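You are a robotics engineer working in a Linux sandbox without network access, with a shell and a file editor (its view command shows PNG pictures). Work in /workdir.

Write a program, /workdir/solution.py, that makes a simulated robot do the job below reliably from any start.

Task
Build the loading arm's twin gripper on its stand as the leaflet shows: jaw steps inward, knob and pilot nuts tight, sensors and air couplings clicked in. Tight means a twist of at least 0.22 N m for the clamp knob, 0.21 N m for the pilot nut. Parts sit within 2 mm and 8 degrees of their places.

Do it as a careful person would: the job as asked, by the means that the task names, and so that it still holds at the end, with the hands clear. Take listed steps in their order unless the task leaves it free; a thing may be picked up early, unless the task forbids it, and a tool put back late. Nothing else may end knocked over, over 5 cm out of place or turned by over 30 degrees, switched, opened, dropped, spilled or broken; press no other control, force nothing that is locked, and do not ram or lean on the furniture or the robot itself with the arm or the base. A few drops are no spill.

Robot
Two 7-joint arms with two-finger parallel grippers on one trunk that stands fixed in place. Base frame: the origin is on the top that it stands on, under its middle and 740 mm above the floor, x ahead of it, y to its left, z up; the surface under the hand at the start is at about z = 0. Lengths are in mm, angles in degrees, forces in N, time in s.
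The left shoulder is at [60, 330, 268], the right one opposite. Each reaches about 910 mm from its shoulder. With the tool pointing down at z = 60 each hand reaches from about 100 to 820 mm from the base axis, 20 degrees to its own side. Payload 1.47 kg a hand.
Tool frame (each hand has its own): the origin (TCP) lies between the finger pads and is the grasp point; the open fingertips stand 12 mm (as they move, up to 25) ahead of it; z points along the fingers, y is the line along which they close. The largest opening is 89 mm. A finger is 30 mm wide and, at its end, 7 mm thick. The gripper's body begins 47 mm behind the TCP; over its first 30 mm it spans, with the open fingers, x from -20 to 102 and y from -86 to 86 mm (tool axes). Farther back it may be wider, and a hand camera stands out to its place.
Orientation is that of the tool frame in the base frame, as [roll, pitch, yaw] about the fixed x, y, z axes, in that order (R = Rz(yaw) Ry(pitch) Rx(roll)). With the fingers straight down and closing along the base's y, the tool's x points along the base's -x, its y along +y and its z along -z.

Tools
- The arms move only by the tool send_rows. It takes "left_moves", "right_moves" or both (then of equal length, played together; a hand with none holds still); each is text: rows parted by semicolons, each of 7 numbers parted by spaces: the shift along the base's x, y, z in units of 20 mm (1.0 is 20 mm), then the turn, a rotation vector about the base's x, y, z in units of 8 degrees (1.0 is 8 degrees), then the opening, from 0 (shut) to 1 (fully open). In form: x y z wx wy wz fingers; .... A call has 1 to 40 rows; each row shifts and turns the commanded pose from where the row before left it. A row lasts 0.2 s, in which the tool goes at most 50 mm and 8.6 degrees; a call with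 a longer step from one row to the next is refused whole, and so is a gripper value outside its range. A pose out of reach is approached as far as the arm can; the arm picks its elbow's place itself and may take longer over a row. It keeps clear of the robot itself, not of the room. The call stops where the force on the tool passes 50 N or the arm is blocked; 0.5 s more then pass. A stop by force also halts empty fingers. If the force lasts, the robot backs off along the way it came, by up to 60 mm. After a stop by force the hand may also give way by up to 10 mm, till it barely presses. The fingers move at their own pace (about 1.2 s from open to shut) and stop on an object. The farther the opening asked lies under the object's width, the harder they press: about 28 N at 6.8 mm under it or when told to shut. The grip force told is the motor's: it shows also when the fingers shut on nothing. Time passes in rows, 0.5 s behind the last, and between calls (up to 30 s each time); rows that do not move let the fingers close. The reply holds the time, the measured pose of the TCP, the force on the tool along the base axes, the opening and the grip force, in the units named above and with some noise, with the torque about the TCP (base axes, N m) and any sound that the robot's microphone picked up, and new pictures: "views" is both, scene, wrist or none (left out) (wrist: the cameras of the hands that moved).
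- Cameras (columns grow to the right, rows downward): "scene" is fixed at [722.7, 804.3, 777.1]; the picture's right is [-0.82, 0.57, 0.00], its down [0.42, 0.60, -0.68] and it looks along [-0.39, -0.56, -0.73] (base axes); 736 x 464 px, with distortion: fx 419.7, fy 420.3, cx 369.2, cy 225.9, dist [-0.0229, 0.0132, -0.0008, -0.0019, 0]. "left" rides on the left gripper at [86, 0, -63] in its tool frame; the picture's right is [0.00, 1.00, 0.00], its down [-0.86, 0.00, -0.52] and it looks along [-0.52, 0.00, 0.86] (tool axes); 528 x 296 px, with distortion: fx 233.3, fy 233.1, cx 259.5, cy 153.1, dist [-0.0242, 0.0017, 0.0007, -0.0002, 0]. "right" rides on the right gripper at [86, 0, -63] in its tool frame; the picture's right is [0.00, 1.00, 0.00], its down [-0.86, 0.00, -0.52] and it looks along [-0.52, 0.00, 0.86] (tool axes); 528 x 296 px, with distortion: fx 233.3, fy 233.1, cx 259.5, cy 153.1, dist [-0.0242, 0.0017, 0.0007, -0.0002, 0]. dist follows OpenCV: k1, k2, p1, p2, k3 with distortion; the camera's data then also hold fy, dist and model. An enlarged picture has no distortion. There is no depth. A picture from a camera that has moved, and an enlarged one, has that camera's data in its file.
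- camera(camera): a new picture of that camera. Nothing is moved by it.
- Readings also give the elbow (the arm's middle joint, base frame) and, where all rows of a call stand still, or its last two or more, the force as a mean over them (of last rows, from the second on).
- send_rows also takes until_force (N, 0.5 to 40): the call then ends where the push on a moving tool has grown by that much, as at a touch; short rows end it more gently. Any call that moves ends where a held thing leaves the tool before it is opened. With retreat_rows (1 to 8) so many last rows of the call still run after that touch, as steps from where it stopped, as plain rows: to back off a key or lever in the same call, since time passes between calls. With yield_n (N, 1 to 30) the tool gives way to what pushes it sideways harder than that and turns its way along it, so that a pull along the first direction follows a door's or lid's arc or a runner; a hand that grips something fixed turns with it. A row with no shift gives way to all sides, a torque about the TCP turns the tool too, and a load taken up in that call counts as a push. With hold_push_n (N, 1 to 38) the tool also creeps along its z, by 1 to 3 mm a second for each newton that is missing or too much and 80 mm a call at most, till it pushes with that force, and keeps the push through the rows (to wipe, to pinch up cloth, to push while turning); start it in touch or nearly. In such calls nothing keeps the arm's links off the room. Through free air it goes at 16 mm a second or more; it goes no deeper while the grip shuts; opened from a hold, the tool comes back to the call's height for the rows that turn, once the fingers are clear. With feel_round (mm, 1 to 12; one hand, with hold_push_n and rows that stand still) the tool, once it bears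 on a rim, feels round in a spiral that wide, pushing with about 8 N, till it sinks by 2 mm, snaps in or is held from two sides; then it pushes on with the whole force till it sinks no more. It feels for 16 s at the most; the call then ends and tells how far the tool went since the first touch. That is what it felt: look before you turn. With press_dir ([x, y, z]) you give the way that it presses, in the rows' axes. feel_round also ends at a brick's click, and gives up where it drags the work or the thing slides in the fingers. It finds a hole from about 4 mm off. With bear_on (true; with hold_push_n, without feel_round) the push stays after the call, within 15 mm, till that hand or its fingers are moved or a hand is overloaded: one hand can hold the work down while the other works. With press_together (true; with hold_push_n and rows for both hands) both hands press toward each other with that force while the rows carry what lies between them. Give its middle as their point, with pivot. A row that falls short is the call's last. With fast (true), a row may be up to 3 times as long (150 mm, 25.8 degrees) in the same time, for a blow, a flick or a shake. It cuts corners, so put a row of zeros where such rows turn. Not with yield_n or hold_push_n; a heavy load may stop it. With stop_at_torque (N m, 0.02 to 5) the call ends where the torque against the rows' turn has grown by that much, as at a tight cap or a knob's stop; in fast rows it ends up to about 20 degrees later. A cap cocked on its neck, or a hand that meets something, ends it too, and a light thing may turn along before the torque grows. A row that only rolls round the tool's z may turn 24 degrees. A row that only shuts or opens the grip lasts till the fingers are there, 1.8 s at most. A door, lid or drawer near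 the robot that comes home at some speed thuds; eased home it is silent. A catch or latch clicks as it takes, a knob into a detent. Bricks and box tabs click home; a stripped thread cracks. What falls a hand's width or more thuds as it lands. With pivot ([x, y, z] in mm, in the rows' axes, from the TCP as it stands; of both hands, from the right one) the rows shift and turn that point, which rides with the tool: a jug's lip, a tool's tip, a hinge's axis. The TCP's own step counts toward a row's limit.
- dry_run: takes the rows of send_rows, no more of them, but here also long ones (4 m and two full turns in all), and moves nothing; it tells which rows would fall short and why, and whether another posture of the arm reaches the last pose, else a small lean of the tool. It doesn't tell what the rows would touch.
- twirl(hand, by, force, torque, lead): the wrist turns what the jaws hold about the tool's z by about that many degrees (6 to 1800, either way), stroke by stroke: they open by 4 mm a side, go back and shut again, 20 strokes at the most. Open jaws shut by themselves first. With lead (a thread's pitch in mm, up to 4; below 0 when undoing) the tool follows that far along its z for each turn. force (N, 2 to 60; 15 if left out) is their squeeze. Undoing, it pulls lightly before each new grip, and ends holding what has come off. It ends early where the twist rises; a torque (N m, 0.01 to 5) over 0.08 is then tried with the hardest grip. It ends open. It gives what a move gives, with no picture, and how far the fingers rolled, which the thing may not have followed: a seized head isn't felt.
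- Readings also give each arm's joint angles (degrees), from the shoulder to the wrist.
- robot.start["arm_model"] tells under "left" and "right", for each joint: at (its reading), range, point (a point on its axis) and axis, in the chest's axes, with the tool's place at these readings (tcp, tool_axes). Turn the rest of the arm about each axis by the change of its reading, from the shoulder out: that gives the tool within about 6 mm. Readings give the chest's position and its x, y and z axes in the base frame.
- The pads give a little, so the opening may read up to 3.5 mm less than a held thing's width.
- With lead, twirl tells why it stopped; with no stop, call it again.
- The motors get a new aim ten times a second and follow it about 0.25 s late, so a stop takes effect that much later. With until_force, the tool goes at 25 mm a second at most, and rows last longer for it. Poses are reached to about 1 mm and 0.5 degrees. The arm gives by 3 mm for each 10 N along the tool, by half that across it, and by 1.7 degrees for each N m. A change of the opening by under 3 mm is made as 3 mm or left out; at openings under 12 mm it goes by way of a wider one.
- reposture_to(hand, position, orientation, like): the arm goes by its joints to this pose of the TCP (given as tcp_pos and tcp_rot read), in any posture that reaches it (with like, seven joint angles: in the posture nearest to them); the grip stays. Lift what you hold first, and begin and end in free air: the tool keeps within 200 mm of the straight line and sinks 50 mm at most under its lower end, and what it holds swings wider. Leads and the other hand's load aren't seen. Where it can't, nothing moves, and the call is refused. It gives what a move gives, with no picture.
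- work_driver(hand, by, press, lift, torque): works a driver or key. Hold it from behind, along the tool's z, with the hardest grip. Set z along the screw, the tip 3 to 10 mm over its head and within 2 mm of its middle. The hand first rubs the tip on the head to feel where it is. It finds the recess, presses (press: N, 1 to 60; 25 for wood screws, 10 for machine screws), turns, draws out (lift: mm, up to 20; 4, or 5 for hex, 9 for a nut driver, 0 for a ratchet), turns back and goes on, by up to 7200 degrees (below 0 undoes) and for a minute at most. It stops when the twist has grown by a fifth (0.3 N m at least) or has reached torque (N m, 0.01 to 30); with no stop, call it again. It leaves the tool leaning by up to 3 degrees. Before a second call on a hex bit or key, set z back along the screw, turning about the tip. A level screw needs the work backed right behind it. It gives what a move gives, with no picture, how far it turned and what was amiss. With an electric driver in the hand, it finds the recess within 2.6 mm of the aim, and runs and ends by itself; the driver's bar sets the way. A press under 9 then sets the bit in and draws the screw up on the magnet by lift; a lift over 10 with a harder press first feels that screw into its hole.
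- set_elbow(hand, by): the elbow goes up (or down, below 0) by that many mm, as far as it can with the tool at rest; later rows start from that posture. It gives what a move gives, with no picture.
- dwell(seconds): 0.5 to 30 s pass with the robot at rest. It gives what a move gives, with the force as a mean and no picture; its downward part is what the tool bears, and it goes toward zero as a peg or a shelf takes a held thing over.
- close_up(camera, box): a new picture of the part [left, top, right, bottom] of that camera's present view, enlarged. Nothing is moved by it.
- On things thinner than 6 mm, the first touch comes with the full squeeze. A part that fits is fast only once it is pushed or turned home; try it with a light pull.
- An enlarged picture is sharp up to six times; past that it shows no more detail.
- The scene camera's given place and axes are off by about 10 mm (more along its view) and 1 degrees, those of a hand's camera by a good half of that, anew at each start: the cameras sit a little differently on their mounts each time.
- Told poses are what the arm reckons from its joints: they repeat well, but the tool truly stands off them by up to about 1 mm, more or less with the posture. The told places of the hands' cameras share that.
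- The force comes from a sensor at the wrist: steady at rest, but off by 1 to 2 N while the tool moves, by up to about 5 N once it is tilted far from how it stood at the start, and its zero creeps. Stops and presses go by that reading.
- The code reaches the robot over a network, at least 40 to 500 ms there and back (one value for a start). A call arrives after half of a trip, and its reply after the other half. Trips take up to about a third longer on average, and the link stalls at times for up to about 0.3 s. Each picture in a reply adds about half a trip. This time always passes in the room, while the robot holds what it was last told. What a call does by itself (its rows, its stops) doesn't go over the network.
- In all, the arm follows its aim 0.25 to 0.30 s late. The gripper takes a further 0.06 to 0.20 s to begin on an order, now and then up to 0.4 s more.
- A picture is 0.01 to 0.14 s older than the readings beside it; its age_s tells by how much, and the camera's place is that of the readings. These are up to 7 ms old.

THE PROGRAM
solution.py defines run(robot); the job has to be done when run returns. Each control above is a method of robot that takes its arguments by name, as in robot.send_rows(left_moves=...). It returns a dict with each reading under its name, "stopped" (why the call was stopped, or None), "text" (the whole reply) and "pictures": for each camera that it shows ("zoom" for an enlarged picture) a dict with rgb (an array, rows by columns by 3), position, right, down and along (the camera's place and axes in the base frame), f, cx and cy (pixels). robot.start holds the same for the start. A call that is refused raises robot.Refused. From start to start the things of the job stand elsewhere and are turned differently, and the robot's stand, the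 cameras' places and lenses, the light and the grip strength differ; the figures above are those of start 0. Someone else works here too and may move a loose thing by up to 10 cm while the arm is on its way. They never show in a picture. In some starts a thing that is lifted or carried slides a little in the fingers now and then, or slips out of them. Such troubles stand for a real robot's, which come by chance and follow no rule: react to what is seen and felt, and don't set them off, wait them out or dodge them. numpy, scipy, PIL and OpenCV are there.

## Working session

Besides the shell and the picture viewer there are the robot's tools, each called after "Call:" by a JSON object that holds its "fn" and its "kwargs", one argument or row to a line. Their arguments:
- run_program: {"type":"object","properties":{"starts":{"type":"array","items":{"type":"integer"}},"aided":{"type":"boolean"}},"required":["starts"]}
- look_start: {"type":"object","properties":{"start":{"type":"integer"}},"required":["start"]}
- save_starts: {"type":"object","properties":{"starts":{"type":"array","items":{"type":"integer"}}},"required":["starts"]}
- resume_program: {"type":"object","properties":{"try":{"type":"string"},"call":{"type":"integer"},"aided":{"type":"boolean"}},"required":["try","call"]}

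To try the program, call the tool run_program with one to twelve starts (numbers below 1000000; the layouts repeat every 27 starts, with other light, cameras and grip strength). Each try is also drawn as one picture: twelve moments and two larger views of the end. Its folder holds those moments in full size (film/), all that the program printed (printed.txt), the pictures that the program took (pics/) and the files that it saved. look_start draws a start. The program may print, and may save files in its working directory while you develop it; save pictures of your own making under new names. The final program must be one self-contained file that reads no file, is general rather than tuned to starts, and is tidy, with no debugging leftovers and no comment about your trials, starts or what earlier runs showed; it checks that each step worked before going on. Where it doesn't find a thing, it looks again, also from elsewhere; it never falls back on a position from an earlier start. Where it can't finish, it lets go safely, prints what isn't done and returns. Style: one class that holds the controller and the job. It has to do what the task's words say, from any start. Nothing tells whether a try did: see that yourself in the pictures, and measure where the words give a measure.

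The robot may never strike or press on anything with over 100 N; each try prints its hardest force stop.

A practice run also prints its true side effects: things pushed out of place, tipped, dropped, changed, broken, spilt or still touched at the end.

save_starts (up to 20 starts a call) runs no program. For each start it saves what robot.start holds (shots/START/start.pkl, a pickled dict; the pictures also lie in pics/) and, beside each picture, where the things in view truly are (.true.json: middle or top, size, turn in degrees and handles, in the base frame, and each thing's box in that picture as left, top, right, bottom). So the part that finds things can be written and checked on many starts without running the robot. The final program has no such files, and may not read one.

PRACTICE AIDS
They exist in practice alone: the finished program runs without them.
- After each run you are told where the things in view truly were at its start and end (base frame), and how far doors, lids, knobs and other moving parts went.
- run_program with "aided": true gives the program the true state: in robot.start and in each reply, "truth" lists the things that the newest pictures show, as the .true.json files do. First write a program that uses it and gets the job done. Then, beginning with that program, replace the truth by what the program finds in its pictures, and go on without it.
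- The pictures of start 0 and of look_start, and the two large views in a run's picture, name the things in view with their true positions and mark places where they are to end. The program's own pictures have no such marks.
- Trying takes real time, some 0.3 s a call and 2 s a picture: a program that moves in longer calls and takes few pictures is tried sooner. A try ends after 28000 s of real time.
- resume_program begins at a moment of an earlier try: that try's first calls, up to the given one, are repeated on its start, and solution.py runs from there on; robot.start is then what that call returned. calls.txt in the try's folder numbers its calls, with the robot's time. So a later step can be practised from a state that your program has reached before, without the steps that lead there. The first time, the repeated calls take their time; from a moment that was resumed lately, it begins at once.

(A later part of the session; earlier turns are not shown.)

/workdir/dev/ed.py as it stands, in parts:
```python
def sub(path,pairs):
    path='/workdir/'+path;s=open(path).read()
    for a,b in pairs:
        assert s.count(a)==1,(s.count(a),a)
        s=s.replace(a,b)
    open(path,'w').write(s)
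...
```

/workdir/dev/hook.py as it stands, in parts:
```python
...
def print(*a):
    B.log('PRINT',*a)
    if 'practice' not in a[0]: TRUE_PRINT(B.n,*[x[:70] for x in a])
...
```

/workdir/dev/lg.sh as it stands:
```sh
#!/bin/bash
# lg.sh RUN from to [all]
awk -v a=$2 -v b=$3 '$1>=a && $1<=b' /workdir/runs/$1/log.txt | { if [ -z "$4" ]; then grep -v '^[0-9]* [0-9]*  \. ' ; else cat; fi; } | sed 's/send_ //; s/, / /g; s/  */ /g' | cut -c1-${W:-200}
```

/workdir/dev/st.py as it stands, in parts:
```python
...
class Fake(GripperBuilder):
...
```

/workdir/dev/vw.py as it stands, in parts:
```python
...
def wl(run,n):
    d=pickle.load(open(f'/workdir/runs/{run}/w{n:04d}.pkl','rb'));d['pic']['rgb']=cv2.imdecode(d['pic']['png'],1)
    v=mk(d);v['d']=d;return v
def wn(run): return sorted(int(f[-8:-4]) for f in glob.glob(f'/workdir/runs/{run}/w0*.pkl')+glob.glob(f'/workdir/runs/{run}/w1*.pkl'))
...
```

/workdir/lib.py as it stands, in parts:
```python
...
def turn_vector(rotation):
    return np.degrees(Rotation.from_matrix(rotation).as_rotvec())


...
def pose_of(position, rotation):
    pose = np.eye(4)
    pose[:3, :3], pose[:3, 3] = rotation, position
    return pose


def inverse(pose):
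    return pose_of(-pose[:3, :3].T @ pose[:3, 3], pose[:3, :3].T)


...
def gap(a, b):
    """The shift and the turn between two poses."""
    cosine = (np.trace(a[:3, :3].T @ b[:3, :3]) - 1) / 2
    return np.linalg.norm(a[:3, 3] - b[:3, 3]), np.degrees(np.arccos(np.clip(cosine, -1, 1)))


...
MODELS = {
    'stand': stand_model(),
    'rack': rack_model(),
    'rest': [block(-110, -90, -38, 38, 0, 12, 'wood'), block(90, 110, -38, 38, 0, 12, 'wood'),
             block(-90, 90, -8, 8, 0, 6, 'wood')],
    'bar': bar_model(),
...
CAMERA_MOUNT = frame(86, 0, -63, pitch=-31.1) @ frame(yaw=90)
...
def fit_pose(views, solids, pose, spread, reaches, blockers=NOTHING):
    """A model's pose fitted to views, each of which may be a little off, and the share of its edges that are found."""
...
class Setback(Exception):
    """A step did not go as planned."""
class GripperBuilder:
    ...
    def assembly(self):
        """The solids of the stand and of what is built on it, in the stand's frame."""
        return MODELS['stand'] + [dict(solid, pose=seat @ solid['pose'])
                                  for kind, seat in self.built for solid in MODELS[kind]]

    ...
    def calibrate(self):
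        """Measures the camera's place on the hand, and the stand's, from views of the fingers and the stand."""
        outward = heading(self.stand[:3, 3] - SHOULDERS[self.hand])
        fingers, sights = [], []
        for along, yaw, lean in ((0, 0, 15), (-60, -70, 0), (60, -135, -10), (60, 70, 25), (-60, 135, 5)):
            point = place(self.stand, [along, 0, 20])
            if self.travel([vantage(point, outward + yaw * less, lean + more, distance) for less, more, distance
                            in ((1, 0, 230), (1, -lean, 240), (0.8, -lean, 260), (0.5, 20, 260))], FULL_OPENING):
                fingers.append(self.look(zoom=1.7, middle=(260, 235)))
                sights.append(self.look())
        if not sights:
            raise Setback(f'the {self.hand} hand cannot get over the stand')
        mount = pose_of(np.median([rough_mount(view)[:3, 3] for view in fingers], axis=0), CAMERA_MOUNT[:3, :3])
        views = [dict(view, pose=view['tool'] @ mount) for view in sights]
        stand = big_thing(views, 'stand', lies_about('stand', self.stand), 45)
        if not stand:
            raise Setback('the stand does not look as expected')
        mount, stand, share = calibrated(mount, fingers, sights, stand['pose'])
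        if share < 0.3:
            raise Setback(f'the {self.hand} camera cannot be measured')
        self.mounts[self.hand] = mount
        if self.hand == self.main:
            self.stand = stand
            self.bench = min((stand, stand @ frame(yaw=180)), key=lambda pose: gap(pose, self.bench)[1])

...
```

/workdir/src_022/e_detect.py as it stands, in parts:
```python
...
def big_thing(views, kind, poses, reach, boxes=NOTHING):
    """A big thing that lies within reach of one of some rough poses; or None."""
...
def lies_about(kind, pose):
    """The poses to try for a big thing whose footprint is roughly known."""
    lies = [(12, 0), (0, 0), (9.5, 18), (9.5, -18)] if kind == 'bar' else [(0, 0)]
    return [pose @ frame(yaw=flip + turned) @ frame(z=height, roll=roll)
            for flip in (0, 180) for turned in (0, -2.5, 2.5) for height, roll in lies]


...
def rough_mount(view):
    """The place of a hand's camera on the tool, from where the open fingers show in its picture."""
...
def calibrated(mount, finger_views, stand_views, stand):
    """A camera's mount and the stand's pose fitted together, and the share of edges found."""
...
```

```bash
cd /workdir; cat src/d_vision.py; grep -n "def calibrated" -B30 -A40 src/e_detect.py
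```

```text
# ---------------------------------------------------------------- seeing

def pixels(view, points):
    """Where points, given in the camera's frame, show in its picture."""
    depth = np.maximum(points[..., 2:], 1.0)
    return view['centre'] + view['f'] * points[..., :2] / depth


def camera_pose(picture):
    axes = np.c_[picture['right'], picture['down'], picture['along']]
    return pose_of(picture['position'], Rotation.from_matrix(axes).as_matrix())


def view_of(picture, pose, fingers):
    """A picture made ready for matching, with its camera's pose and the shapes in front of it."""
    raw = picture['rgb'].astype(np.float32)
    image = cv2.GaussianBlur(raw, (0, 0), 0.9)
    return dict(image=image, grain=1.0 + np.median(np.abs(raw - image)), f=picture['f'],
                centre=np.array([picture['cx'], picture['cy']]), pose=pose, fingers=fingers)


def on_plane(view, spots, height):
    """The points at a height over the bench that pixels show."""
    flat = (np.asarray(spots) - view['centre']) / view['f']
    rays = flat @ view['pose'][:3, :2].T + view['pose'][:3, 2]
    return view['pose'][:3, 3] + rays * (height - view['pose'][2, 3]) / np.minimum(rays[..., 2:], -1e-3)


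def nearest_edges(view, spots, normals, reach):
    """For each spot the way along its normal to the likeliest edge, and how clear that edge is."""
    steps = np.arange(-reach - 1, reach + 1.01, 0.5)
    grid = (spots[:, None] + steps[:, None] * normals[:, None]).astype(np.float32)
    profile = cv2.remap(view['image'], grid[..., 0], grid[..., 1], cv2.INTER_LINEAR,
                        borderMode=cv2.BORDER_REPLICATE)
    slope = np.linalg.norm(profile[:, 2:] - profile[:, :-2], axis=2)
    before, peak, after, steps = slope[:, :-2], slope[:, 1:-1], slope[:, 2:], steps[2:-2]
    contrast = (peak / (0.05 * profile[:, 2:-2].mean(2) + view['grain'])) ** 2
    clarity = np.where((peak >= before) & (peak > after), contrast / (contrast + 1), 0)
    best = np.arange(len(spots)), np.argmax(clarity * np.exp(-1.5 * (steps / reach) ** 2), 1)
    bend = np.minimum(before[best] - 2 * peak[best] + after[best], -1e-6)
    return steps[best[1]] + np.clip(0.25 * (before[best] - after[best]) / bend, -0.5, 0.5), clarity[best]


def seen_edges(view, solids, pose, camera, blockers):
    """The edge points of a model that show in a view, with their directions, in the model's frame."""
    to_camera = inverse(camera) @ pose
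    size = max(np.max(s['high'] - s['low']) for s in solids)
    spacing = np.clip(4 * np.linalg.norm(to_camera[:3, 3]) / view['f'], max(1.0, size / 120), 3.0)
    points, directions = edge_points(solids, inverse(to_camera)[:3, 3], spacing)
    local = place(to_camera, points)
    spots = pixels(view, local)
    keep = (local[:, 2] > 20) & (spots > 3).all(1) & (spots < np.array(view['image'].shape[1::-1]) - 4).all(1)
    keep &= np.abs((unit(local) * (directions @ to_camera[:3, :3].T)).sum(1)) < 0.97
    keep[keep] = ~hidden_by(blockers, place(pose, points[keep]), camera[:3, 3])
    return points[keep], directions[keep]


def level_edges(view, solids, pose, blockers):
    """How many mm of a model's edges are found that run across a picture, and so tell its height."""
    points, directions = seen_edges(view, solids, pose, view['pose'], blockers)
    if len(points) < 12:
        return 0.0
    to_camera = inverse(view['pose']) @ pose
    spots, scale = pixels(view, place(to_camera, points)), view['f'] / np.median(place(to_camera, points)[:, 2])
    steps = 10 * (pixels(view, place(to_camera, points + 0.1 * directions)) - spots) / scale
    miss, clarity = nearest_edges(view, spots, unit(steps)[:, ::-1] * [-1, 1], max(2.0, 0.7 * scale))
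    found = clarity * np.exp(-(miss / max(1.3, 0.4 * scale)) ** 2)
    return (found - 0.1) @ (steps[:, 0] * unit(steps)[:, 0])


def fit_edges(sights, spread, reaches):
    """Finds the unknowns that lay models' edges on the pictures' edges.

    A sight is (view, solids, blockers, poses), where poses(unknowns) gives the model's and the
    camera's pose. The unknowns start at zero and are expected within spread; reaches lists, round
    by round, how far from the model an edge is sought. Returns the unknowns and, for each sight,
    the share of its edge points that lie on a clear edge.
    """
    spread = np.asarray(spread, float)
    free, unknowns = np.flatnonzero(spread > 0), np.zeros(len(spread))
    edges, shares = {}, np.zeros(len(sights))
    for round_, reach in enumerate(reaches):
        slopes, misses = [np.diag(3 / spread[free])], [-3 * unknowns[free] / spread[free]]
        for i, (view, solids, blockers, poses) in enumerate(sights):
            pose, camera = poses(unknowns)
            if round_ % 4 == 0:
                edges[i] = seen_edges(view, solids, pose, camera, blockers)
            points, directions = edges[i]
            if len(points) < 12:
                shares[i] = 0
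                continue
            local = place(inverse(camera) @ pose, points)
            spots = pixels(view, local)
            tangents = unit(pixels(view, place(inverse(camera) @ pose, points + 0.1 * directions)) - spots)
            normals = tangents[:, ::-1] * [-1, 1]
            scale = view['f'] / np.median(local[:, 2])
            window = max(2.0, reach * scale)
            miss, clarity = nearest_edges(view, spots, normals, window)
            weight = np.sqrt(clarity / (1 + (miss / (0.35 * window)) ** 2))
            slope = np.empty((len(points), len(free)))
            for column, j in enumerate(free):
                pose, camera = poses(unknowns + 0.01 * (np.arange(len(spread)) == j))
                moved = pixels(view, place(inverse(camera) @ pose, points))
                slope[:, column] = ((moved - spots) * normals).sum(1) / 0.01
            slopes.append(slope * weight[:, None])
            misses.append(miss * weight)
            shares[i] = np.mean(clarity * np.exp(-(miss / max(1.3, 0.4 * scale)) ** 2))
        if len(free):
            unknowns[free] += np.linalg.lstsq(np.vstack(slopes), np.concatenate(misses), rcond=None)[0]
    return unknowns, shares


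def fit_pose(views, solids, pose, spread, reaches, blockers=NOTHING):
    """A model's pose fitted to views, each of which may be a little off, and the share of its edges that are found."""
    sights = [(view, solids, np.vstack([view['fingers'], blockers]),
               lambda change, view=view, i=i: (nudged(pose, change[:6]), view['pose'] @ frame(*change[6 + 2 * i:][:2])))
              for i, view in enumerate(views)]
    change, shares = fit_edges(sights, [*spread] + [0.5 * (len(views) > 1)] * 2 * len(views), reaches)
    return nudged(pose, change), shares.mean()


422-        spots = pixels(view, place(to_camera, place(pose, points) + shifts[:, None]))
423-        x, y = np.clip(np.int32(spots + BORDER + 0.5), 0, np.array(maps.shape[:0:-1]) - 1).transpose(2, 0, 1)
424-        evidence = np.maximum(maps[layers, y, x], 0).mean(1)
425-        if evidence.max() > best[0]:
426-            best = evidence.max(), stand @ frame(*shifts[evidence.argmax()]) @ pose
427-    return best[1]
428-
429-
430-def in_sight(tool, points, farthest, boxes):
431-    """Which points a hand's camera sees well from a pose: over the fingers, near enough and from above."""
432-    camera = tool @ CAMERA_MOUNT
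433-    local = place(inverse(camera), points)
434-    (across, down), ranges = (local[:, :2] / np.maximum(local[:, 2:], 1)).T, np.linalg.norm(local, axis=1)
435-    seen = (np.abs(across) < 1.02) & (down > -0.56) & (down < 0.1) & (ranges < min(farthest, camera[2, 3] / 0.6))
436-    seen[seen] = ~hidden_by(boxes, points[seen], camera[:3, 3])
437-    return seen
438-
439-
440-def rough_mount(view):
441-    """The place of a hand's camera on the tool, from where the open fingers show in its picture."""
442-    view, best = with_evidence(view, view['tool'][:3, 3]), (-np.inf, None)
443-    for depth in range(-21, 22, 3):
444-        mount = CAMERA_MOUNT @ frame(z=depth)
445-        evidence, shift = best_shift(dict(view, pose=view['tool'] @ mount), finger_solids(view['opening']),
446-                                     view['tool'], 24, True)
447-        if evidence > best[0]:
448-            best = evidence, mount @ frame(*(-shift * inverse(mount)[2, 3] / view['f']))
449-    return best[1]
450-
451-
452:def calibrated(mount, finger_views, stand_views, stand):
453-    """A camera's mount and the stand's pose fitted together, and the share of edges found."""
454-    def camera(view, change):
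455-        return view['tool'] @ mount @ nudged(frame(), change[:6])
456-
457-    sights = [(view, finger_solids(view['opening']), NOTHING, lambda c, view=view: (view['tool'], camera(view, c)))
458-              for view in finger_views]
459-    sights += [(view, MODELS['stand'], view['fingers'], lambda c, view=view: (nudged(stand, c[6:]), camera(view, c)))
460-               for view in stand_views]
461-    change, shares = fit_edges(sights, [4, 4, 4, 0.6, 0.6, 0.6, 5, 5, 0.4, 0, 0, 2], [3, 2.5, 2, 1.5, 1.5, 1, 1, 0.7])
462-    return mount @ nudged(frame(), change[:6]), nudged(stand, change[6:]), np.median(shares)
463-
464-
```

```bash
cd /workdir; grep -n "def big_thing" -B14 -A28 src/e_detect.py; sed -n 405,428p src/e_detect.py; cat dev/vw.py; cat dev/st.py; cat dev/hook.py
```

```text
372-        free = [4, 4, 4, 8, 8, 3] if kind == 'bar' else [4, 4, 0, 0, 0, 3]
373-        pose, edges = fit_pose([view['full'] for view in views], MODELS[kind], pose, free,
374-                               [4, 3, 3, 2, 2, 1.5, 1, 1], boxes)
375-        evidence = sum(best_shift(view, MODELS[kind], pose, 0, True, view['fingers'])[0] for view in views)
376-        return dict(thing_at(kind, pose), sure=True, edges=edges, evidence=evidence)
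377-
378-    for count in (3, 2, 1, 1):
379-        found = sorted(map(fitted, poses), key=lambda thing: -thing['evidence'] * thing['edges'])
380-        if found[0]['edges'] > 0.7:
381-            break
382-        poses = [thing['pose'] @ frame(yaw=flip) for thing in found[:count] for flip in (0, 180)]
383-    return found[0] if found[0]['edges'] > (0.5 if kind == 'bar' else 0.3) and found[0]['evidence'] > 0 else None
384-
385-
386:def big_thing(views, kind, poses, reach, boxes=NOTHING):
387-    """A big thing that lies within reach of one of some rough poses; or None."""
388-    views = views_of(views, kind, poses[0], boxes)
389-    if not views:
390-        return None
391-    tries = sorted((slid(views[0], kind, pose, reach, True) for pose in poses), key=lambda entry: -entry[0])
392-    return best_fit(views, kind, [pose for _, pose in tries[:3]], boxes)
393-
394-
395-def fallen_bar(views, footprint, boxes):
396-    """The bar where it has fallen on other things, at any height and slant; or None."""
397-    views = views_of(views, 'bar', raised(footprint, 20), boxes, 0.3)
398-    if not views:
399-        return None
400-    poses = [footprint @ frame(z=20, yaw=flip + turned) @ frame(roll=roll, pitch=pitch) for flip, turned, roll, pitch
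401-             in itertools.product((0, 180), (-5, 0, 5), (0, -18, 18, -36, 36), (0, -6, 6))]
402-    poses = centred(views, 'bar', centred(views, 'bar', poses, 30, 36, False), 6, 8, True)
403-    return best_fit(views, 'bar', poses, boxes)
404-
405-
406-def lies_about(kind, pose):
407-    """The poses to try for a big thing whose footprint is roughly known."""
408-    lies = [(12, 0), (0, 0), (9.5, 18), (9.5, -18)] if kind == 'bar' else [(0, 0)]
409-    return [pose @ frame(yaw=flip + turned) @ frame(z=height, roll=roll)
410-            for flip in (0, 180) for turned in (0, -2.5, 2.5) for height, roll in lies]
411-
412-
413-def leaflet_in(view, stand):
414-    """The leaflet's pose: where, behind the stand, its outline and its frames lie on most edges of a view."""

def lies_about(kind, pose):
    """The poses to try for a big thing whose footprint is roughly known."""
    lies = [(12, 0), (0, 0), (9.5, 18), (9.5, -18)] if kind == 'bar' else [(0, 0)]
    return [pose @ frame(yaw=flip + turned) @ frame(z=height, roll=roll)
            for flip in (0, 180) for turned in (0, -2.5, 2.5) for height, roll in lies]


def leaflet_in(view, stand):
    """The leaflet's pose: where, behind the stand, its outline and its frames lie on most edges of a view."""
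    points, directions = edge_points(LEAFLET, np.array([0, -500, 600.0]), 20)
    shifts = np.arange(-130, 131, 3.0)[:, None] * [1, 0, 0]
    maps, best = np.array([blurred(np.float32(layer), 1.0) for layer in view['maps']]), (-np.inf, None)
    to_camera = inverse(view['pose']) @ stand
    for yaw, back in itertools.product(np.arange(-21, 21.1, 1.5), range(150, 301, 3)):
        pose = frame(y=back, yaw=yaw)
        layers = edge_layers(view, to_camera @ pose, points, directions)
        spots = pixels(view, place(to_camera, place(pose, points) + shifts[:, None]))
        x, y = np.clip(np.int32(spots + BORDER + 0.5), 0, np.array(maps.shape[:0:-1]) - 1).transpose(2, 0, 1)
        evidence = np.maximum(maps[layers, y, x], 0).mean(1)
        if evidence.max() > best[0]:
            best = evidence.max(), stand @ frame(*shifts[evidence.argmax()]) @ pose
    return best[1]

import pickle,glob,cv2,numpy as np
from lib import *
np.set_printoptions(precision=2,suppress=True,linewidth=200)
def load(run,pat='*'):
    return [dict(pickle.load(open(f,'rb')),file=f) for f in sorted(glob.glob(f'/workdir/runs/{run}/v??_{pat}.pkl'))]
def mk(d,lens=None):
    v=view_of(d['pic'],d['tool']@(d.get('mount',CAMERA_MOUNT) if lens is None else CAMERA_MOUNT@lens),bounds(finger_solids(d['opening'])+knuckle_solids(d['opening']),d['tool']));v.update(tool=d['tool'],opening=d['opening']);v['rgb']=d['pic']['rgb'];return v
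def bgr(v,sc=1,g=.7):
    im=(255*(v['rgb'][:,:,::-1]/255.)**g).astype(np.uint8)
    return cv2.resize(im,None,fx=sc,fy=sc,interpolation=cv2.INTER_CUBIC) if sc!=1 else im.copy()
def draw(im,v,solids,pose,sc=1,col=(0,255,0),cam=None,block=None):
    cam=v['pose'] if cam is None else cam
    P,_=seen_edges(v,solids,pose,cam,np.zeros((0,16)) if block is None else block)
    for x,y in (pixels(v,place(inverse(cam)@pose,P))+.5)*sc-.5: cv2.circle(im,(int(x*16),int(y*16)),10,col,-1,cv2.LINE_AA,4)
    return im
import json
KIND={'carrier bar':'bar','gripper body':'body','wedge piston':'piston','jaw cover':'cover','stepped jaw':'jaw','clamp knob':'knob','pilot nut':'nut','jaw sensor':'sensor','air coupling':'coupling'}
def truth(n):
    return [(KIND[t['name']],t) for t in json.load(open(f'/workdir/shots/{n%27}/pics/000_scene.true.json'))['things']]
def wl(run,n):
    d=pickle.load(open(f'/workdir/runs/{run}/w{n:04d}.pkl','rb'));d['pic']['rgb']=cv2.imdecode(d['pic']['png'],1)
    v=mk(d);v['d']=d;return v
def wn(run): return sorted(int(f[-8:-4]) for f in glob.glob(f'/workdir/runs/{run}/w0*.pkl')+glob.glob(f'/workdir/runs/{run}/w1*.pkl'))
def state(run,n): return pickle.load(open(f'/workdir/runs/{run}/state{n}.pk','rb'))
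def show(v,things,sc=1,label=True):
    im=bgr(v,sc)
    for t in things:
        p=pixels(v,place(inverse(v['pose']),t['pose'][:3,3]))
        if -50<p[0]<v['image'].shape[1]+50 and -50<p[1]<v['image'].shape[0]+50 and place(inverse(v['pose']),t['pose'][:3,3])[2]>20:
            draw(im,v,MODELS[t['kind']],t['pose'],sc)
            if label: cv2.putText(im,'%s %.2f %.2f'%(t['kind'],t.get('edges',0),t.get('colour',0)),(int(p[0]*sc)-20,int(p[1]*sc)+20),0,.4,(255,0,255),1)
    return im
# offline replay of studies and inspections
from vw import *
import re,os,time
class Fake(GripperBuilder):
    def __init__(s,run,n):
        fs=sorted(int(f.split('state')[-1][:-3]) for f in glob.glob(f'/workdir/runs/{run}/state*.pk'))
        s.__dict__.update(state(run,max([f for f in fs if f<=n] or fs[:1])));s.run_=run
        s.things=[dict(t,boxes=bounds(MODELS[t['kind']],t['pose'])) for t in wl(run,n)['d']['things']]
        for t in s.things:
            for k,x in dict(sure=True,studied=False,edges=0,range=np.inf).items(): t.setdefault(k,x)
        s.lost=[]
    def to_fit(s):
        left=[k for k,_ in STEPS]
        for k,_ in s.built: left.remove(k)
        return [s.kind]+[k for i,k in enumerate(left) if i!=left.index(s.kind)]
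def cases(prefix,what):
    for run in sorted(glob.glob('/workdir/runs/%s*'%prefix),key=lambda r:(r.split('/')[-1][:3],int(r.split('start')[1]))):
        name=run.split('/')[-1];W=wn(name)
        if not os.path.exists(run+'/log.txt'): continue
        for l in open(run+'/log.txt'):
            w=l.split()
            if len(w)>3 and w[2]==what:
                n=int(w[0]);m=re.search(r'(\w+)\[([-\d ]+)\]',l)
                ns=[x for x in W if int(w[4])<x<=n] if what=='STUDY' else [n]
                if ns and m: yield name,n,m.group(1),np.array(m.group(2).split(),float),ns,l.strip()
def pick(B,kind,p):
    B.kind=kind;return min(B.known(kind),key=lambda t:np.linalg.norm(place(inverse(B.stand),middle_of(t))-p))
def true_of(v,t):
    tr=[(np.linalg.norm(np.array(x['centre'])-middle_of(t)),x) for x in v['d'].get('truth',()) if KIND.get(x['name'])==t['kind']]
    return min(tr,key=lambda e:e[0]) if tr else (999,{})
def crop(v,point,things,size=130,mm=46):
    im=bgr(v,2);
    for t in things: draw(im,v,MODELS[t['kind']],t['pose'],2)
    q=place(inverse(v['pose']),point);c=pixels(v,q)*2;r=v['f']*2*mm/q[2]/1.3
    M=np.array([[size/2/r,0,size/2-c[0]*size/2/r],[0,size/2/r,size/2-c[1]*size/2/r]])
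    return cv2.warpAffine(cv2.GaussianBlur(im,(0,0),max(.01,r/size*.7)),M,(size,size))
def sheet(ims,cols,f='/workdir/v/a.png'):
    ims=list(ims)
    while len(ims)%cols: ims.append(0*ims[0])
    cv2.imwrite(f,np.vstack([np.hstack(ims[i:i+cols]) for i in range(0,len(ims),cols)]))
def redo_study(run,n,kind,p,ns):
    B=Fake(run,ns[0]);t=pick(B,kind,p);views=[wl(run,x) for x in ns];B.views_round=lambda point:views
    before=list(B.things);B.study(t);new=[x for x in B.things if not any(x is b for b in before)]
    return B,t,views,new
def redo_inspect(run,n,kind,p,ns):
    B=Fake(run,n);t=pick(B,kind,p);v=wl(run,n);B.look=lambda *a,**k:v
    return B,t,[v],B.inspect(t)
import pickle, time, os, traceback
RESUME=None
STOP=99
DROP=0
GROUPS=0
LIMIT=9000
TRUE_PRINT=print
KINDN={'carrier bar':'bar','gripper body':'body','wedge piston':'piston','jaw cover':'cover','stepped jaw':'jaw','clamp knob':'knob','pilot nut':'nut','jaw sensor':'sensor','air coupling':'coupling'}
class Enough(Exception): pass
class Dev(GripperBuilder):
    n=0;k=0;drop_in=None;drops=0;truth=();t_step=None;dice=None;fails=()
    def log(s,*a):
        with open('log.txt','a') as f: TRUE_PRINT('%d %.0f'%(s.n,s.readings['t']),*a,file=f)
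    def call(s,control,**a):
        if time.time()-T0>LIMIT: raise Enough
        try: r=GripperBuilder.call(s,control,**a)
        except Setback: s.n+=1;raise
        s.n+=1;h=s.hand
        if r.get('truth'): s.truth=r['truth']
        if control=='close_up': s.pic=r['pictures']['zoom'];return r
        if control=='camera': return r
        if control=='dry_run':
            if 'short' in r['text']: s.log(' . dry',r['text'][:170])
            return r
        extra=[l for l in r['text'].split('\n') if not l.startswith(('left_','right_','t:','chest','truth')) and 'joints allow' not in l]
        extra=[l.replace('the force on the tool changed by as much as was asked; the commanded pose now lies on the row\'s line, as far along as the tool got','force').replace('hand out of reach, approached as far as the arm can','OOR') for l in extra]
        o={k:v for k,v in a.items() if k not in('views','left_moves','right_moves','hand','press_dir','position','orientation','like')}
        mv=a.get(h+'_moves','')
        s.log(' .',control[:5],mv.count(';')+1,o or '',np.round(r[h+'_tcp_pos'],1),'F',r[h+'_contact_force'],'w',r[h+'_width'],'J3 %d J7 %d'%tuple(r[h+'_joint angles'][i] for i in(2,6)),'E%d'%(np.linalg.norm(posture(h,s.tool())[1]-r[h+'_elbow']) if posture(h,s.tool()) else -1),[e for e in extra if not e.startswith('stops so far')] or '')
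        return r
    def look(s,*a,**k):
        v=GripperBuilder.look(s,*a,**k);v['n']=s.n
        p=s.pic;pickle.dump(dict(pic=dict(rgb=None,png=cv2.imencode('.png',p['rgb'])[1],f=p['f'],cx=p['cx'],cy=p['cy']),tool=v['tool'],opening=v['opening'],hand=s.hand,mount=s.mounts.get(s.hand,CAMERA_MOUNT),stand=s.stand,bench=s.bench,leaflet=s.leaflet,built=len(s.built),held=s.held,things=[dict(t) for t in s.things],truth=s.truth),open('w%04d.pkl'%s.n,'wb'))
        return v
    def rel(s,t):
        m=middle_of(t);tr=[(np.linalg.norm(np.array(x['centre'])-m),x) for x in s.truth if KINDN.get(x['name'])==t['kind']]
        tr=min(tr,key=lambda e:e[0]) if tr else None
        return '%s%s y%d t%d e%.2f c%.2f%s%s'%(t['kind'],place(inverse(s.stand),m).round().astype(int),heading((inverse(s.stand)@t['pose'])[:,0]),tilt(t['pose']),t.get('edges',0),t.get('colour',0),'' if t['sure'] else '?',' <T %.0f t%.0f>'%(tr[0],tr[1].get('tilt',-1)) if tr else '')
    def now(s):
        k=s.to_fit()[0];return '; '.join(s.rel(t) for t in s.things if t['kind']==k or not t['sure'])
    def calibrate(s):
        GripperBuilder.calibrate(s);s.log('CAL',s.hand,(inverse(CAMERA_MOUNT)@s.mounts[s.hand])[:3,3].round(1),s.stand[:3,3].round(1),heading(s.stand[:,0]).round(2))
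    def search(s,p,*a):
        c=time.process_time();n=s.n
        GripperBuilder.search(s,p,*a);s.log('SEARCH',s.hand,len(p),'from',n,'cpu %d'%(time.process_time()-c),{k:len(s.known(k)) for k in MODELS if s.known(k)})
        s.log('   ','; '.join(s.rel(t) for t in s.things) if len(p)>300 else s.now())
    def study(s,t):
        c=time.process_time();n=s.n;b=s.rel(t);GripperBuilder.study(s,t);s.log('STUDY from',n,'cpu %d'%(time.process_time()-c),b,'=>',s.now())
    def choose(s,*a):
        c=time.process_time();r=GripperBuilder.choose(s,*a)
        if time.process_time()-c>10: s.log('CHOOSE cpu %d'%(time.process_time()-c))
        return r
    def drag(s,p):
        s.log('DRAG',p['hand'],s.rel(p['thing']),p['shift'].round(),'lean %d'%(180-tilt(p['take']['tool'])),p['take']['tool'][:3,3].round(1));return GripperBuilder.drag(s,p)
    def regain(s,*a):
        n=s.n;r=GripperBuilder.regain(s,*a)
        if s.n>n: s.log('REGAIN',bool(r))
        return r
    def lose(s,*a):
        s.drop_in=None;s.log('LOSE',a,place(inverse(s.stand),s.tool()[:3,3]).round());GripperBuilder.lose(s,*a)
    def inspect(s,t):
        b=s.rel(t);r=GripperBuilder.inspect(s,t);s.log('INSPECT',b,'->',s.rel(r) if r else 'None '+s.now());return r
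    def grasp(s,p):
        s.log('GRASP',s.hand,p['thing']['kind'],'move' if p['goal'] is not None else 'direct','cost %d lean %d open %d w%d'%(p['cost'],180-tilt(p['take']['tool']),p['take']['opening'],grips(p['thing']['kind'])[p['grip']]['width']),p['take']['tool'][:3,3].round(1))
        GripperBuilder.grasp(s,p);s.drop_in=None
        k=p['thing']['kind']
        if s.dice is None: s.dice=np.random.default_rng(int(abs(s.stand[0,3])*1000))
        if s.dice.random()<(DROP.get(k,DROP.get('*',0)) if isinstance(DROP,dict) else DROP)*(1,.25,0)[min(s.drops,2)]:
            s.drop_in=int(s.dice.choice([s.dice.integers(4,12),s.dice.integers(10,45),s.dice.integers(10,45),s.dice.integers(30,70)]))
    def follow(s,poses,opening=None,**o):
        if s.held and s.drop_in is not None:
            if o: s.drop_in=None if s.tool()[2,3]<50 else 0
            if s.drop_in is not None and s.drop_in<len(poses):
                k,s.drop_in=s.drop_in,None;s.drops+=1;held,s.held=s.held,None;poses=list(poses)
                if k: GripperBuilder.follow(s,poses[:k])
                s.log('DROP',held['kind'],place(inverse(s.stand),s.tool()[:3,3]).round())
                GripperBuilder.follow(s,[s.aim[s.hand]]*2 if o else (poses[k:]+[poses[-1]]*2)[:2],min(89,held['width']+14));s.set_fingers(min(89,held['width']+14))
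                s.lose(held['kind'],'was dropped for practice')
            if s.drop_in is not None: s.drop_in-=len(poses)
        return GripperBuilder.follow(s,poses,opening,**o)
    def travel(s,g,*a,**k):
        r=GripperBuilder.travel(s,g,*a,**k)
        if not r: s.log('NOWAY',g[0][:3,3].round())
        return r
    def see_held(s,v):
        p=s.held['pose'];r=GripperBuilder.see_held(s,v);q=s.held['pose'];pv=frame(z=fingertip(s.width())-6);d=inverse(pv)@q@inverse(p)@pv
        sh=fit_pose([v],MODELS[s.held['kind']],v['tool']@q,[0]*6,[.7])[1]
        s.log('HELD','SLID %s'%r if r.any() else '',d[:3,3].round(1),turn_vector(d[:3,:3]).round(1),'%.2f'%sh);return r
    def find_leaflet(s):
        GripperBuilder.find_leaflet(s);r=inverse(s.bench)@s.leaflet;s.log('LEAFLET',r[:2,3].round(),round(heading(r[:,0]),1))
    def see_stand(s,*a):
        r=GripperBuilder.see_stand(s,*a);s.log('STAND',(r[:3,3]-s.stand[:3,3]).round(2),round(gap(r,s.stand)[1],2));return r
    def line_up(s,*a):
        r=GripperBuilder.line_up(s,*a);s.log('SEAT',r['tool'][:3,3].round(1),'lean %d'%(180-tilt(r['tool'])));return r
    def seen_height(s,*a):
        r=GripperBuilder.seen_height(s,*a);s.log('CHECK',a[0],r);return r
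    def save(s):
        pickle.dump({k:v for k,v in s.__dict__.items() if k not in('robot','readings','pic','last','start_pictures')}|dict(start_pictures={k:dict(p,rgb=np.zeros(p['rgb'].shape[:2]+(0,))) for k,p in s.start_pictures.items()}),open('state%d.pk'%s.n,'wb'))
    def fit(s,kind,seat):
        s.log('STEP',len(s.built),kind,'real %d cpu %d'%(time.time()-T0,time.process_time()));s.save()
        if len(s.built)>=STOP: raise Enough
        GripperBuilder.fit(s,kind,seat);s.drops=0
        if kind in PLUGS+SCREWS:
            p=place(s.stand@seat,MIDDLES[kind]);b=s.built.pop();h=GripperBuilder.seen_height(s,kind,seat);s.built.append(b)
            s.log('AFTER',kind,h,[(place(inverse(s.stand),np.array(x['centre'],float)).round(),x.get('tilt')) for x in s.truth if KINDN.get(x['name'])==kind and np.linalg.norm(x['centre']-p)<30])
    def insist(s,step,*a):
        r=GripperBuilder.insist(s,step,*a)
        if not r and a:
            s.log('FAIL',len(s.built),a[0]);s.fails+=((len(s.built),a[0]),)
            if DROP and a[0] in('jaw','coupling','sensor','nut','knob'):
                s.built.append(a);s.drops=0;s.lost.clear();s.recover();return True
        return r
    def leave(s):
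        if sys.exc_info()[0] is None: GripperBuilder.leave(s)
    def find_stand(s):
        if RESUME:
            s.__dict__.update(pickle.load(open(RESUME,'rb')));s.aim={h:s.aim[h] if gap(s.aim[h],s.tool(h))[0]<3 else s.tool(h) for h in HANDS};s.kept=s.searches
        else: GripperBuilder.find_stand(s)
    def survey(s):
        if not RESUME: GripperBuilder.survey(s)
        if GROUPS:
            g=int(abs(s.stand[0,3])*1000)%5 if not RESUME else s.group;s.group=g;s.log('GROUP',g)
            if g>=2: STEPS[:]=STEPS[:4]+(STEPS[12:] if g==2 else STEPS[16:]+STEPS[12:16] if g==3 else STEPS[12:13]+STEPS[14:15]+STEPS[17:19]+STEPS[13:14]+STEPS[15:17]+STEPS[19:])+STEPS[4:12]
import sys
def print(*a):
    B.log('PRINT',*a)
    if 'practice' not in a[0]: TRUE_PRINT(B.n,*[x[:70] for x in a])
def run(robot):
    global B,T0
    T0=time.time();np.set_printoptions(precision=2,suppress=True,linewidth=250,legacy='1.25')
    if 'pictures' not in robot.start: robot.start['pictures']={}
    B=Dev(robot)
    try: B.run()
    except Enough: pass
    except Exception: TRUE_PRINT(traceback.format_exc()[-900:]);B.log('CRASH',traceback.format_exc())
    import resource;TRUE_PRINT('built',len(B.built),B.fails,'t',B.readings['t'],'real',round(time.time()-T0),'cpu',round(time.process_time()),'MB',resource.getrusage(resource.RUSAGE_SELF).ru_maxrss//1024)
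```

```bash
cd /workdir; grep -n "CAL" runs/022_start*/log.txt runs/020_start*/log.txt | cut -c1-200 | head -80
```

```text
runs/022_start100/log.txt:13:28 44 CAL left [ 0.  -0.3 -8.3] [298.6 197.    0.2] -135.04
runs/022_start100/log.txt:523:535 1676 CAL right [4.8 2.  7.5] [298.6 197.    0.2] -135.04
runs/022_start108/log.txt:12:27 33 CAL left [1.6 0.6 7.4] [367.6 198.7  -0.1] -134.93
runs/022_start112/log.txt:12:27 34 CAL left [-1.2  4.6 -7.2] [368.  197.8   0. ] -135.02
runs/022_start123/log.txt:12:27 40 CAL right [-2.7 -2.5 -5. ] [ 367.7 -268.5    0.2] -44.98
runs/022_start126/log.txt:12:27 35 CAL left [2.9 3.2 5.3] [367.8 269.9  -0. ] -134.9
runs/022_start82/log.txt:12:27 37 CAL right [-2.1 -3.7  6.2] [ 368.2 -197.9    0.1] -45.1
runs/022_start83/log.txt:15:33 43 CAL left [-0.4  2.7 -6.9] [367.9 268.5  -0.1] -135.06
runs/022_start87/log.txt:12:27 40 CAL left [ -0.5   1.4 -14.1] [367.2 268.7  -0.2] -135.06
runs/022_start89/log.txt:12:27 33 CAL left [3.3 3.1 1.1] [332.7 233.3   0.1] -135.01
runs/022_start90/log.txt:12:27 34 CAL left [-2.5 -0.3  3.9] [367.3 198.    0. ] -135.19
runs/022_start91/log.txt:12:27 33 CAL left [-3.2  8.4 12.3] [367.5 198.   -0. ] -135.02
runs/022_start91/log.txt:674:734 1935 CAL right [-1.2  5.  -0.7] [367.5 198.   -0. ] -135.02
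runs/022_start94/log.txt:11:26 31 CAL left [-1.3 -4.2 -3.9] [367.6 198.2  -0.1] -135.06
runs/020_start54/log.txt:12:27 39 CAL left [-0.5  8.2 17.4] [367.5 198.    0.4] -135.07
runs/020_start54/log.txt:537:552 1827 CAL right [-0.8  5.9 -7.3] [367.5 198.    0.4] -135.07
runs/020_start57/log.txt:13:28 35 CAL right [ 7.6 -0.4  5.9] [ 367.8 -268.8    0.1] -44.8
runs/020_start58/log.txt:12:27 35 CAL left [-0.   3.9  1.5] [366.8 197.8  -0.1] -135.18
runs/020_start59/log.txt:12:27 33 CAL left [2.7 5.6 1.2] [367.9 268.5   0.1] -135.0
runs/020_start59/log.txt:448:462 1316 CAL right [-0.9  3.9 -1.5] [367.9 268.5   0.1] -135.0
runs/020_start61/log.txt:14:29 45 CAL right [2.2 1.6 5.1] [ 368.  -268.8    0.2] -44.95
runs/020_start65/log.txt:12:27 41 CAL left [-1.  -2.1 -6.4] [367.7 197.7  -0.3] -134.85
runs/020_start65/log.txt:581:594 1955 CAL right [ 1.6  5.5 -9.5] [367.7 197.7  -0.3] -134.85
runs/020_start66/log.txt:12:27 39 CAL left [ 2.8 -2.6  3.5] [402.6 232.9   0.2] -134.86
runs/020_start68/log.txt:12:27 40 CAL right [-3.1  5.4 -0.5] [ 367.4 -268.3   -0.4] -44.82
runs/020_start68/log.txt:509:581 1432 CAL left [-4.7 -3.5  7. ] [ 367.4 -268.3   -0.4] -44.82
runs/020_start69/log.txt:13:28 42 CAL right [-5.1  4.3 -8.1] [ 367.5 -268.5   -0.3] -44.91
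runs/020_start69/log.txt:819:918 2584 CAL left [2.7 8.1 4.1] [ 367.5 -268.5   -0.3] -44.91
runs/020_start70/log.txt:12:27 34 CAL left [-6.   3.3 11.3] [402.5 233.9  -0.3] -134.91
runs/020_start71/log.txt:12:27 34 CAL left [-2.   0.2 -3.4] [367.6 268.2  -0. ] -135.19
runs/020_start72/log.txt:12:27 32 CAL left [ 6.1 -3.4 -2.1] [367.8 269.4   0. ] -134.73
runs/020_start72/log.txt:626:753 1799 CAL right [ -1.7  -2.  -10.5] [367.8 269.4   0. ] -134.73
```

```bash
cd /workdir; W=220 dev/lg.sh 022_start83 535 640 | head -70; sed -n 350,372p src/e_detect.py; grep -n "def slid" -A14 src/e_detect.py
```

```text
544 1654 HELD [-0.1 -0. -0. ] [ 0. -0. 0.] 0.60
544 1654 STAND [-0.33 -0.36 0.37] 0.32
545 1657 SEAT [501.5 361.3 74.4] lean 29
553 1668 STAND [-0.53 -0.45 0.47] 0.28
553 1668 AFTER sensor 0 [(array([-146. 14. 52.]) 0)]
553 1668 STEP 19 sensor real 3727 cpu 212
580 1710 PRINT Setback: the stand does not look as expected.
582 1717 STEP 19 sensor real 3793 cpu 223
603 1741 PRINT Setback: the stand does not look as expected.
605 1747 STEP 19 sensor real 3837 cpu 231
627 1773 PRINT Setback: the stand does not look as expected.
629 1780 STEP 19 sensor real 3885 cpu 240
    scores = []
    for yaw in yaws:
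        away = distances(bounds(solids, frame(yaw=yaw)), patch).min(0).reshape(77, 77)
        mask = np.float32((away <= 0) - 0.6 * ((away > 4) & (away < 24))) / (away <= 0).sum()
        scores.append(cv2.filter2D(total / np.maximum(count, 1), -1, np.float32(mask), borderType=cv2.BORDER_CONSTANT))
    scores, poses = np.array(scores), []
    while len(poses) < 3 and scores.max() > least:
        k, i, j = np.unravel_index(scores.argmax(), scores.shape)
        poses.append(frame(x[i, j], y[i, j], yaw=yaws[k]))
        scores[:, np.hypot(x - x[i, j], y - y[i, j]) < 120] = 0
    return poses


def views_of(views, kind, pose, boxes, least=0.45):
    """Up to three views that show most of a big thing, with their evidence."""
    shares = [shown_share(view, kind, pose, boxes) for view in views]
    return [with_evidence(views[i], pose[:3, 3], boxes) for i in np.argsort(shares)[::-1][:3] if shares[i] > least]


def best_fit(views, kind, poses, boxes):
    """A big thing fitted to views from the best of some close poses, either way round; or None."""
    def fitted(pose):
        free = [4, 4, 4, 8, 8, 3] if kind == 'bar' else [4, 4, 0, 0, 0, 3]
133:def slid(view, kind, pose, reach, with_edges):
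134-    """The greatest evidence for a thing that may lie up to reach from a pose, and its pose there."""
135-    evidence, shift = best_shift(view, MODELS[kind], pose, reach, with_edges, view['fingers'])
136-    middle = place(pose, MIDDLES[kind])
137-    moved = on_plane(view, pixels(view, place(inverse(view['pose']), middle)) + shift, middle[2])
138-    return evidence, pose_of(pose[:3, 3] + moved - middle, pose[:3, :3])
139-
140-
141-def shown_share(view, kind, pose, boxes):
142-    """How much of a thing's outline lies in the picture with nothing in front of it."""
143-    points = place(pose, MIDDLES[kind] + 0.85 * (CORNERS[kind][::3] - MIDDLES[kind]))
144-    local = place(inverse(view['pose']), points)
145-    shown = in_picture(view, pixels(view, local), 2) & (local[:, 2] > 20)
146-    return np.mean(shown & ~hidden_by(np.vstack([view['fingers'], boxes]), points, view['pose'][:3, 3]))
147-
```

```bash
cd /workdir; cat > dev/e50.py <<'E'
from ed import *
sub(P,[("""        views = [dict(view, pose=view['tool'] @ mount) for view in sights]
        stand = big_thing(views, 'stand', lies_about('stand', self.stand), 45)
        if not stand:
            raise Setback('the stand does not look as expected')
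        mount, stand, share = calibrated(mount, fingers, sights, stand['pose'])
""","""        views = [dict(view, pose=view['tool'] @ mount) for view in sights]
        found = dict(pose=self.stand) if self.mounts else big_thing(views, 'stand', lies_about('stand', self.stand), 45)
        if not found:
            raise Setback('the stand does not look as expected')
        mount, stand, share = calibrated(mount, fingers, sights, self.assembly(), found['pose'])
""")])
sub('/workdir/src/e_detect.py',[("def calibrated(mount, finger_views, stand_views, stand):","def calibrated(mount, finger_views, stand_views, solids, stand):"),
("sights += [(view, MODELS['stand'], view['fingers'], lambda","sights += [(view, solids, view['fingers'], lambda")])
E
./py dev/e50.py; ./py build.py
cat > dev/t50.py <<'E'
from st import *
import sys
def case(run,last):
    W=[n for n in wn(run) if n<=last][-10:]
    V=[wl(run,n) for n in W]; h=V[-1]['d']['hand']
    V=[v for v in V if v['d']['hand']==h and np.allclose(v['d']['mount'],CAMERA_MOUNT)]
    f0=min(v['f'] for v in V)
    fing=[v for v in V if v['f']>f0*1.3]; sig=[v for v in V if v['f']<=f0*1.3]
    B=Fake(run,W[-1])
    mount=pose_of(np.median([rough_mount(v)[:3,3] for v in fing],axis=0),CAMERA_MOUNT[:3,:3])
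    m,s,share=calibrated(mount,fing,sig,B.assembly(),B.stand)
    d=inverse(CAMERA_MOUNT)@m
    print(run,last,len(fing),len(sig),'built',len(B.built),'rough',(inverse(CAMERA_MOUNT)@mount)[:3,3].round(1),'->',d[:3,3].round(1),turn_vector(d[:3,:3]).round(2),'stand',(s[:3,3]-B.stand[:3,3]).round(1),round(gap(s,B.stand)[1],2),'share %.2f'%share,
      ['%.2f'%fit_pose([dict(v,pose=v['tool']@m)],B.assembly(),s,[0]*6,[.7])[1] for v in sig])
for r,n in [('022_start83',580),('022_start83',603),('022_start83',627),('022_start100',535),('022_start91',734),('020_start54',552),('020_start59',462),('020_start65',594),('020_start68',581),('020_start69',918),('020_start72',753)]: case(r,n)
E
./py dev/t50.py
```

```text
Traceback (most recent call last):
  File "/workdir/dev/e50.py", line 13, in <module>
    sub('/workdir/src/e_detect.py',[("def calibrated(mount, finger_views, stand_views, stand):","def calibrated(mount, finger_views, stand_views, solids, stand):"),
    ~~~^^^^^^^^^^^^^^^^^^^^^^^^^^^^^^^^^^^^^^^^^^^^^^^^^^^^^^^^^^^^^^^^^^^^^^^^^^^^^^^^^^^^^^^^^^^^^^^^^^^^^^^^^^^^^^^^^^^^^^^^^^^^^^^^^^^^^^^^^^^^^^^^^^^^^^^^^^^^^
  File "/workdir/dev/ed.py", line 2, in sub
    path='/workdir/'+path;s=open(path).read()
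                            ~~~~^^^^^^
FileNotFoundError: [Errno 2] No such file or directory: '/workdir//workdir/src/e_detect.py'
Traceback (most recent call last):
  File "/workdir/dev/t50.py", line 15, in <module>
    for r,n in [('022_start83',580),('022_start83',603),('022_start83',627),('022_start100',535),('022_start91',734),('020_start54',552),('020_start59',462),('020_start65',594),('020_start68',581),('020_start69',918),('020_start72',753)]: case(r,n)
                                                                                                                                                                                                                                               ~~~~^^^^^
  File "/workdir/dev/t50.py", line 11, in case
    m,s,share=calibrated(mount,fing,sig,B.assembly(),B.stand)
              ~~~~~~~~~~^^^^^^^^^^^^^^^^^^^^^^^^^^^^^^^^^^^^^
TypeError: calibrated() takes 4 positional arguments but 5 were given
```

```bash
cd /workdir; cat > dev/e50.py <<'E'
from ed import *
sub('src/e_detect.py',[("def calibrated(mount, finger_views, stand_views, stand):","def calibrated(mount, finger_views, stand_views, solids, stand):"),
("sights += [(view, MODELS['stand'], view['fingers'], lambda","sights += [(view, solids, view['fingers'], lambda")])
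E
./py dev/e50.py; ./py build.py; ./py dev/t50.py
```

```text
022_start83 580 5 5 built 19 rough [ 5.3 -6.7  6. ] -> [ 4.4 -4.7  4.4] [1.07 0.47 0.03] stand [0.1 0.1 0.5] 0.3 share 0.65 ['0.55', '0.63', '0.59', '0.58', '0.59']
022_start83 603 5 5 built 19 rough [ 5.3 -6.7  6. ] -> [ 4.7 -4.9  4.5] [0.91 0.4  0.15] stand [0.1 0.1 0.3] 0.25 share 0.63 ['0.55', '0.57', '0.59', '0.59', '0.56']
022_start83 627 5 5 built 19 rough [ 5.3 -6.7  6. ] -> [ 4.7 -4.7  4.4] [1.08 0.4  0.12] stand [0.1 0.2 0.5] 0.22 share 0.64 ['0.55', '0.62', '0.59', '0.55', '0.60']
022_start100 535 5 5 built 17 rough [3.3 1.2 6.3] -> [4.5 2.2 7.5] [ 0.28 -0.14  0.44] stand [-1.2  0.8  0.4] 0.18 share 0.63 ['0.50', '0.45', '0.58', '0.51', '0.56']
022_start91 734 5 5 built 17 rough [-2.1  4.3 -0. ] -> [-1.6  5.  -0.7] [ 0.37 -0.25 -0.01] stand [0.  0.  0.6] 0.15 share 0.64 ['0.62', '0.63', '0.64', '0.66', '0.64']
020_start54 552 5 5 built 17 rough [-0.8  6.  -6. ] -> [-0.9  6.  -7.4] [ 0.16 -0.01 -0.44] stand [ 0.4 -0.7 -0.1] 0.09 share 0.61 ['0.56', '0.60', '0.62', '0.62', '0.59']
020_start59 462 5 5 built 15 rough [-2.2  4.2 -2.7] -> [-1.1  3.8 -1.4] [-0.13 -0.4   0.03] stand [-1.   0.1  0.5] 0.08 share 0.68 ['0.70', '0.73', '0.69', '0.69', '0.73']
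020_start65 594 5 5 built 19 rough [ 0.   6.2 -9. ] -> [ 1.3  5.5 -9.6] [ 0.13 -0.34  0.53] stand [0.3 0.5 0.4] 0.62 share 0.61 ['0.62', '0.58', '0.62', '0.56', '0.54']
020_start68 581 5 5 built 11 rough [-6. -4.  6.] -> [-4.8 -3.4  7. ] [ 0.08 -0.32  0.8 ] stand [ 0.4 -0.8  1.2] 0.23 share 0.67 ['0.66', '0.68', '0.63', '0.66', '0.61']
020_start69 918 5 5 built 16 rough [3.4 6.9 3. ] -> [2.8 8.1 4.1] [ 0.14  0.39 -0.26] stand [ 0.4 -0.   0.8] 0.0 share 0.66 ['0.64', '0.63', '0.65', '0.70', '0.68']
020_start72 753 5 5 built 15 rough [ -0.8  -1.6 -12. ] -> [ -1.8  -2.  -10.5] [ 0.03  0.09 -0.71] stand [-0.  -0.6  0.5] 0.08 share 0.66 ['0.63', '0.67', '0.65', '0.68', '0.69']
```

```bash
cd /workdir; W=230 dev/lg.sh 022_start87 565 700 | head -60; W=200 dev/lg.sh 022_start87 576 584 all
```

```text
574 1808 STUDY from 560 cpu 2 sensor[284 134 8] y-165 t93 e0.71 c0.86? <T 1 t93> => sensor[284 134 8] y-165 t93 e0.71 c0.79 <T 1 t93>
578 1815 INSPECT sensor[284 134 8] y-165 t93 e0.71 c0.79 <T 1 t93> -> sensor[283 134 8] y-165 t93 e0.64 c0.82 <T 1 t93>
578 1815 GRASP left sensor move cost 107 lean 3 open 23 w13 [255.7 -36.2 28. ]
582 1825 PRINT Setback: the fingers do not get round the sensor as planned.
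584 1829 STEP 19 sensor real 3830 cpu 234
601 1850 SEARCH left 113 from 584 cpu 4 {'rest': 1 'sensor': 1}
601 1850 sensor[284 134 8] y-164 t93 e0.77 c0.81? <T 1 t93>
614 1870 STUDY from 601 cpu 1 sensor[284 134 8] y-164 t93 e0.77 c0.81? <T 1 t93> => sensor[284 134 8] y-165 t93 e0.71 c0.80 <T 1 t93>
620 1884 INSPECT sensor[284 134 8] y-165 t93 e0.71 c0.80 <T 1 t93> -> sensor[284 134 8] y-165 t93 e0.73 c0.82 <T 0 t93>
620 1884 GRASP left sensor move cost 121 lean 7 open 23 w13 [257. -33.6 27.8]
624 1894 PRINT Setback: the fingers do not get round the sensor as planned.
626 1897 STEP 19 sensor real 3909 cpu 242
639 1914 SEARCH left 113 from 626 cpu 3 {'rest': 1 'sensor': 1}
639 1914 sensor[284 134 8] y-165 t93 e0.62 c0.83? <T 1 t93>
642 1921 NOWAY [262. 61. 62.]
653 1942 STUDY from 639 cpu 3 sensor[284 134 8] y-165 t93 e0.62 c0.83? <T 1 t93> => sensor[284 134 8] y-165 t93 e0.71 c0.83 <T 1 t93>
653 1942 CHOOSE cpu 10
659 1958 INSPECT sensor[284 134 8] y-165 t93 e0.71 c0.83 <T 1 t93> -> sensor[283 134 8] y-165 t93 e0.65 c0.81 <T 1 t93>
659 1958 GRASP left sensor move cost 150 lean 3 open 23 w13 [255.8 -36. 28. ]
663 1968 PRINT Setback: the fingers do not get round the sensor as planned.
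665 1972 STEP 19 sensor real 3994 cpu 253
681 1991 SEARCH left 113 from 665 cpu 4 {'rack': 1 'rest': 1 'sensor': 1}
681 1991 sensor[283 134 8] y-165 t93 e0.65 c0.78? <T 1 t93>
694 2011 STUDY from 681 cpu 2 sensor[283 134 8] y-165 t93 e0.65 c0.78? <T 1 t93> => sensor[284 134 8] y-165 t93 e0.70 c0.81 <T 1 t93>
699 2023 INSPECT sensor[284 134 8] y-165 t93 e0.70 c0.81 <T 1 t93> -> sensor[284 134 8] y-165 t93 e0.68 c0.76 <T 1 t93>
699 2023 GRASP left sensor move cost 191 lean 3 open 18 w13 [255.1 -36.3 28. ]
576 1814 . 3 [255.1 -36.1 89.5] F [-0.3 0.3 -0.1] w 88.3 J3 37 J7 -51 E15 
577 1815 . set_e 1 {'by': 250} [255. -36.1 89.5] F [-0.3 0.2 0.0] w 88.3 J3 37 J7 -51 E15 ['left OOR: row 1']
578 1815 INSPECT sensor[284 134 8] y-165 t93 e0.71 c0.79 <T 1 t93> -> sensor[283 134 8] y-165 t93 e0.64 c0.82 <T 1 t93>
578 1815 GRASP left sensor move cost 107 lean 3 open 23 w13 [255.7 -36.2 28. ]
579 1818 . 5 [256. -36. 82.1] F [-0.5 0.3 -0.3] w 23.3 J3 36 J7 -50 E19 
580 1822 . 11 {'until_force': 7} [256.5 -35.9 33. ] F [-0.4 0.3 0.9] w 23.3 J3 33 J7 -43 E41 ['stopped in row 11 (left hand): force']
581 1822 . 1 [256.4 -35.8 33. ] F [-0.2 0.0 0.6] w 23.3 J3 33 J7 -43 E41 
582 1825 . 5 {'until_force': 15} [255.1 -36.8 82.2] F [-0.2 0.2 -0.3] w 23.3 J3 37 J7 -49 E18 
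582 1825 PRINT Setback: the fingers do not get round the sensor as planned.
583 1827 . 1 [255.2 -36.7 82. ] F [-0.4 0.1 -0.4] w 31.2 J3 37 J7 -49 E18 
584 1829 . 7 [255.6 -36.6 164.7] F [-0.5 0.2 -0.3] w 31.2 J3 37 J7 -58 E17 
584 1829 STEP 19 sensor real 3830 cpu 234
```

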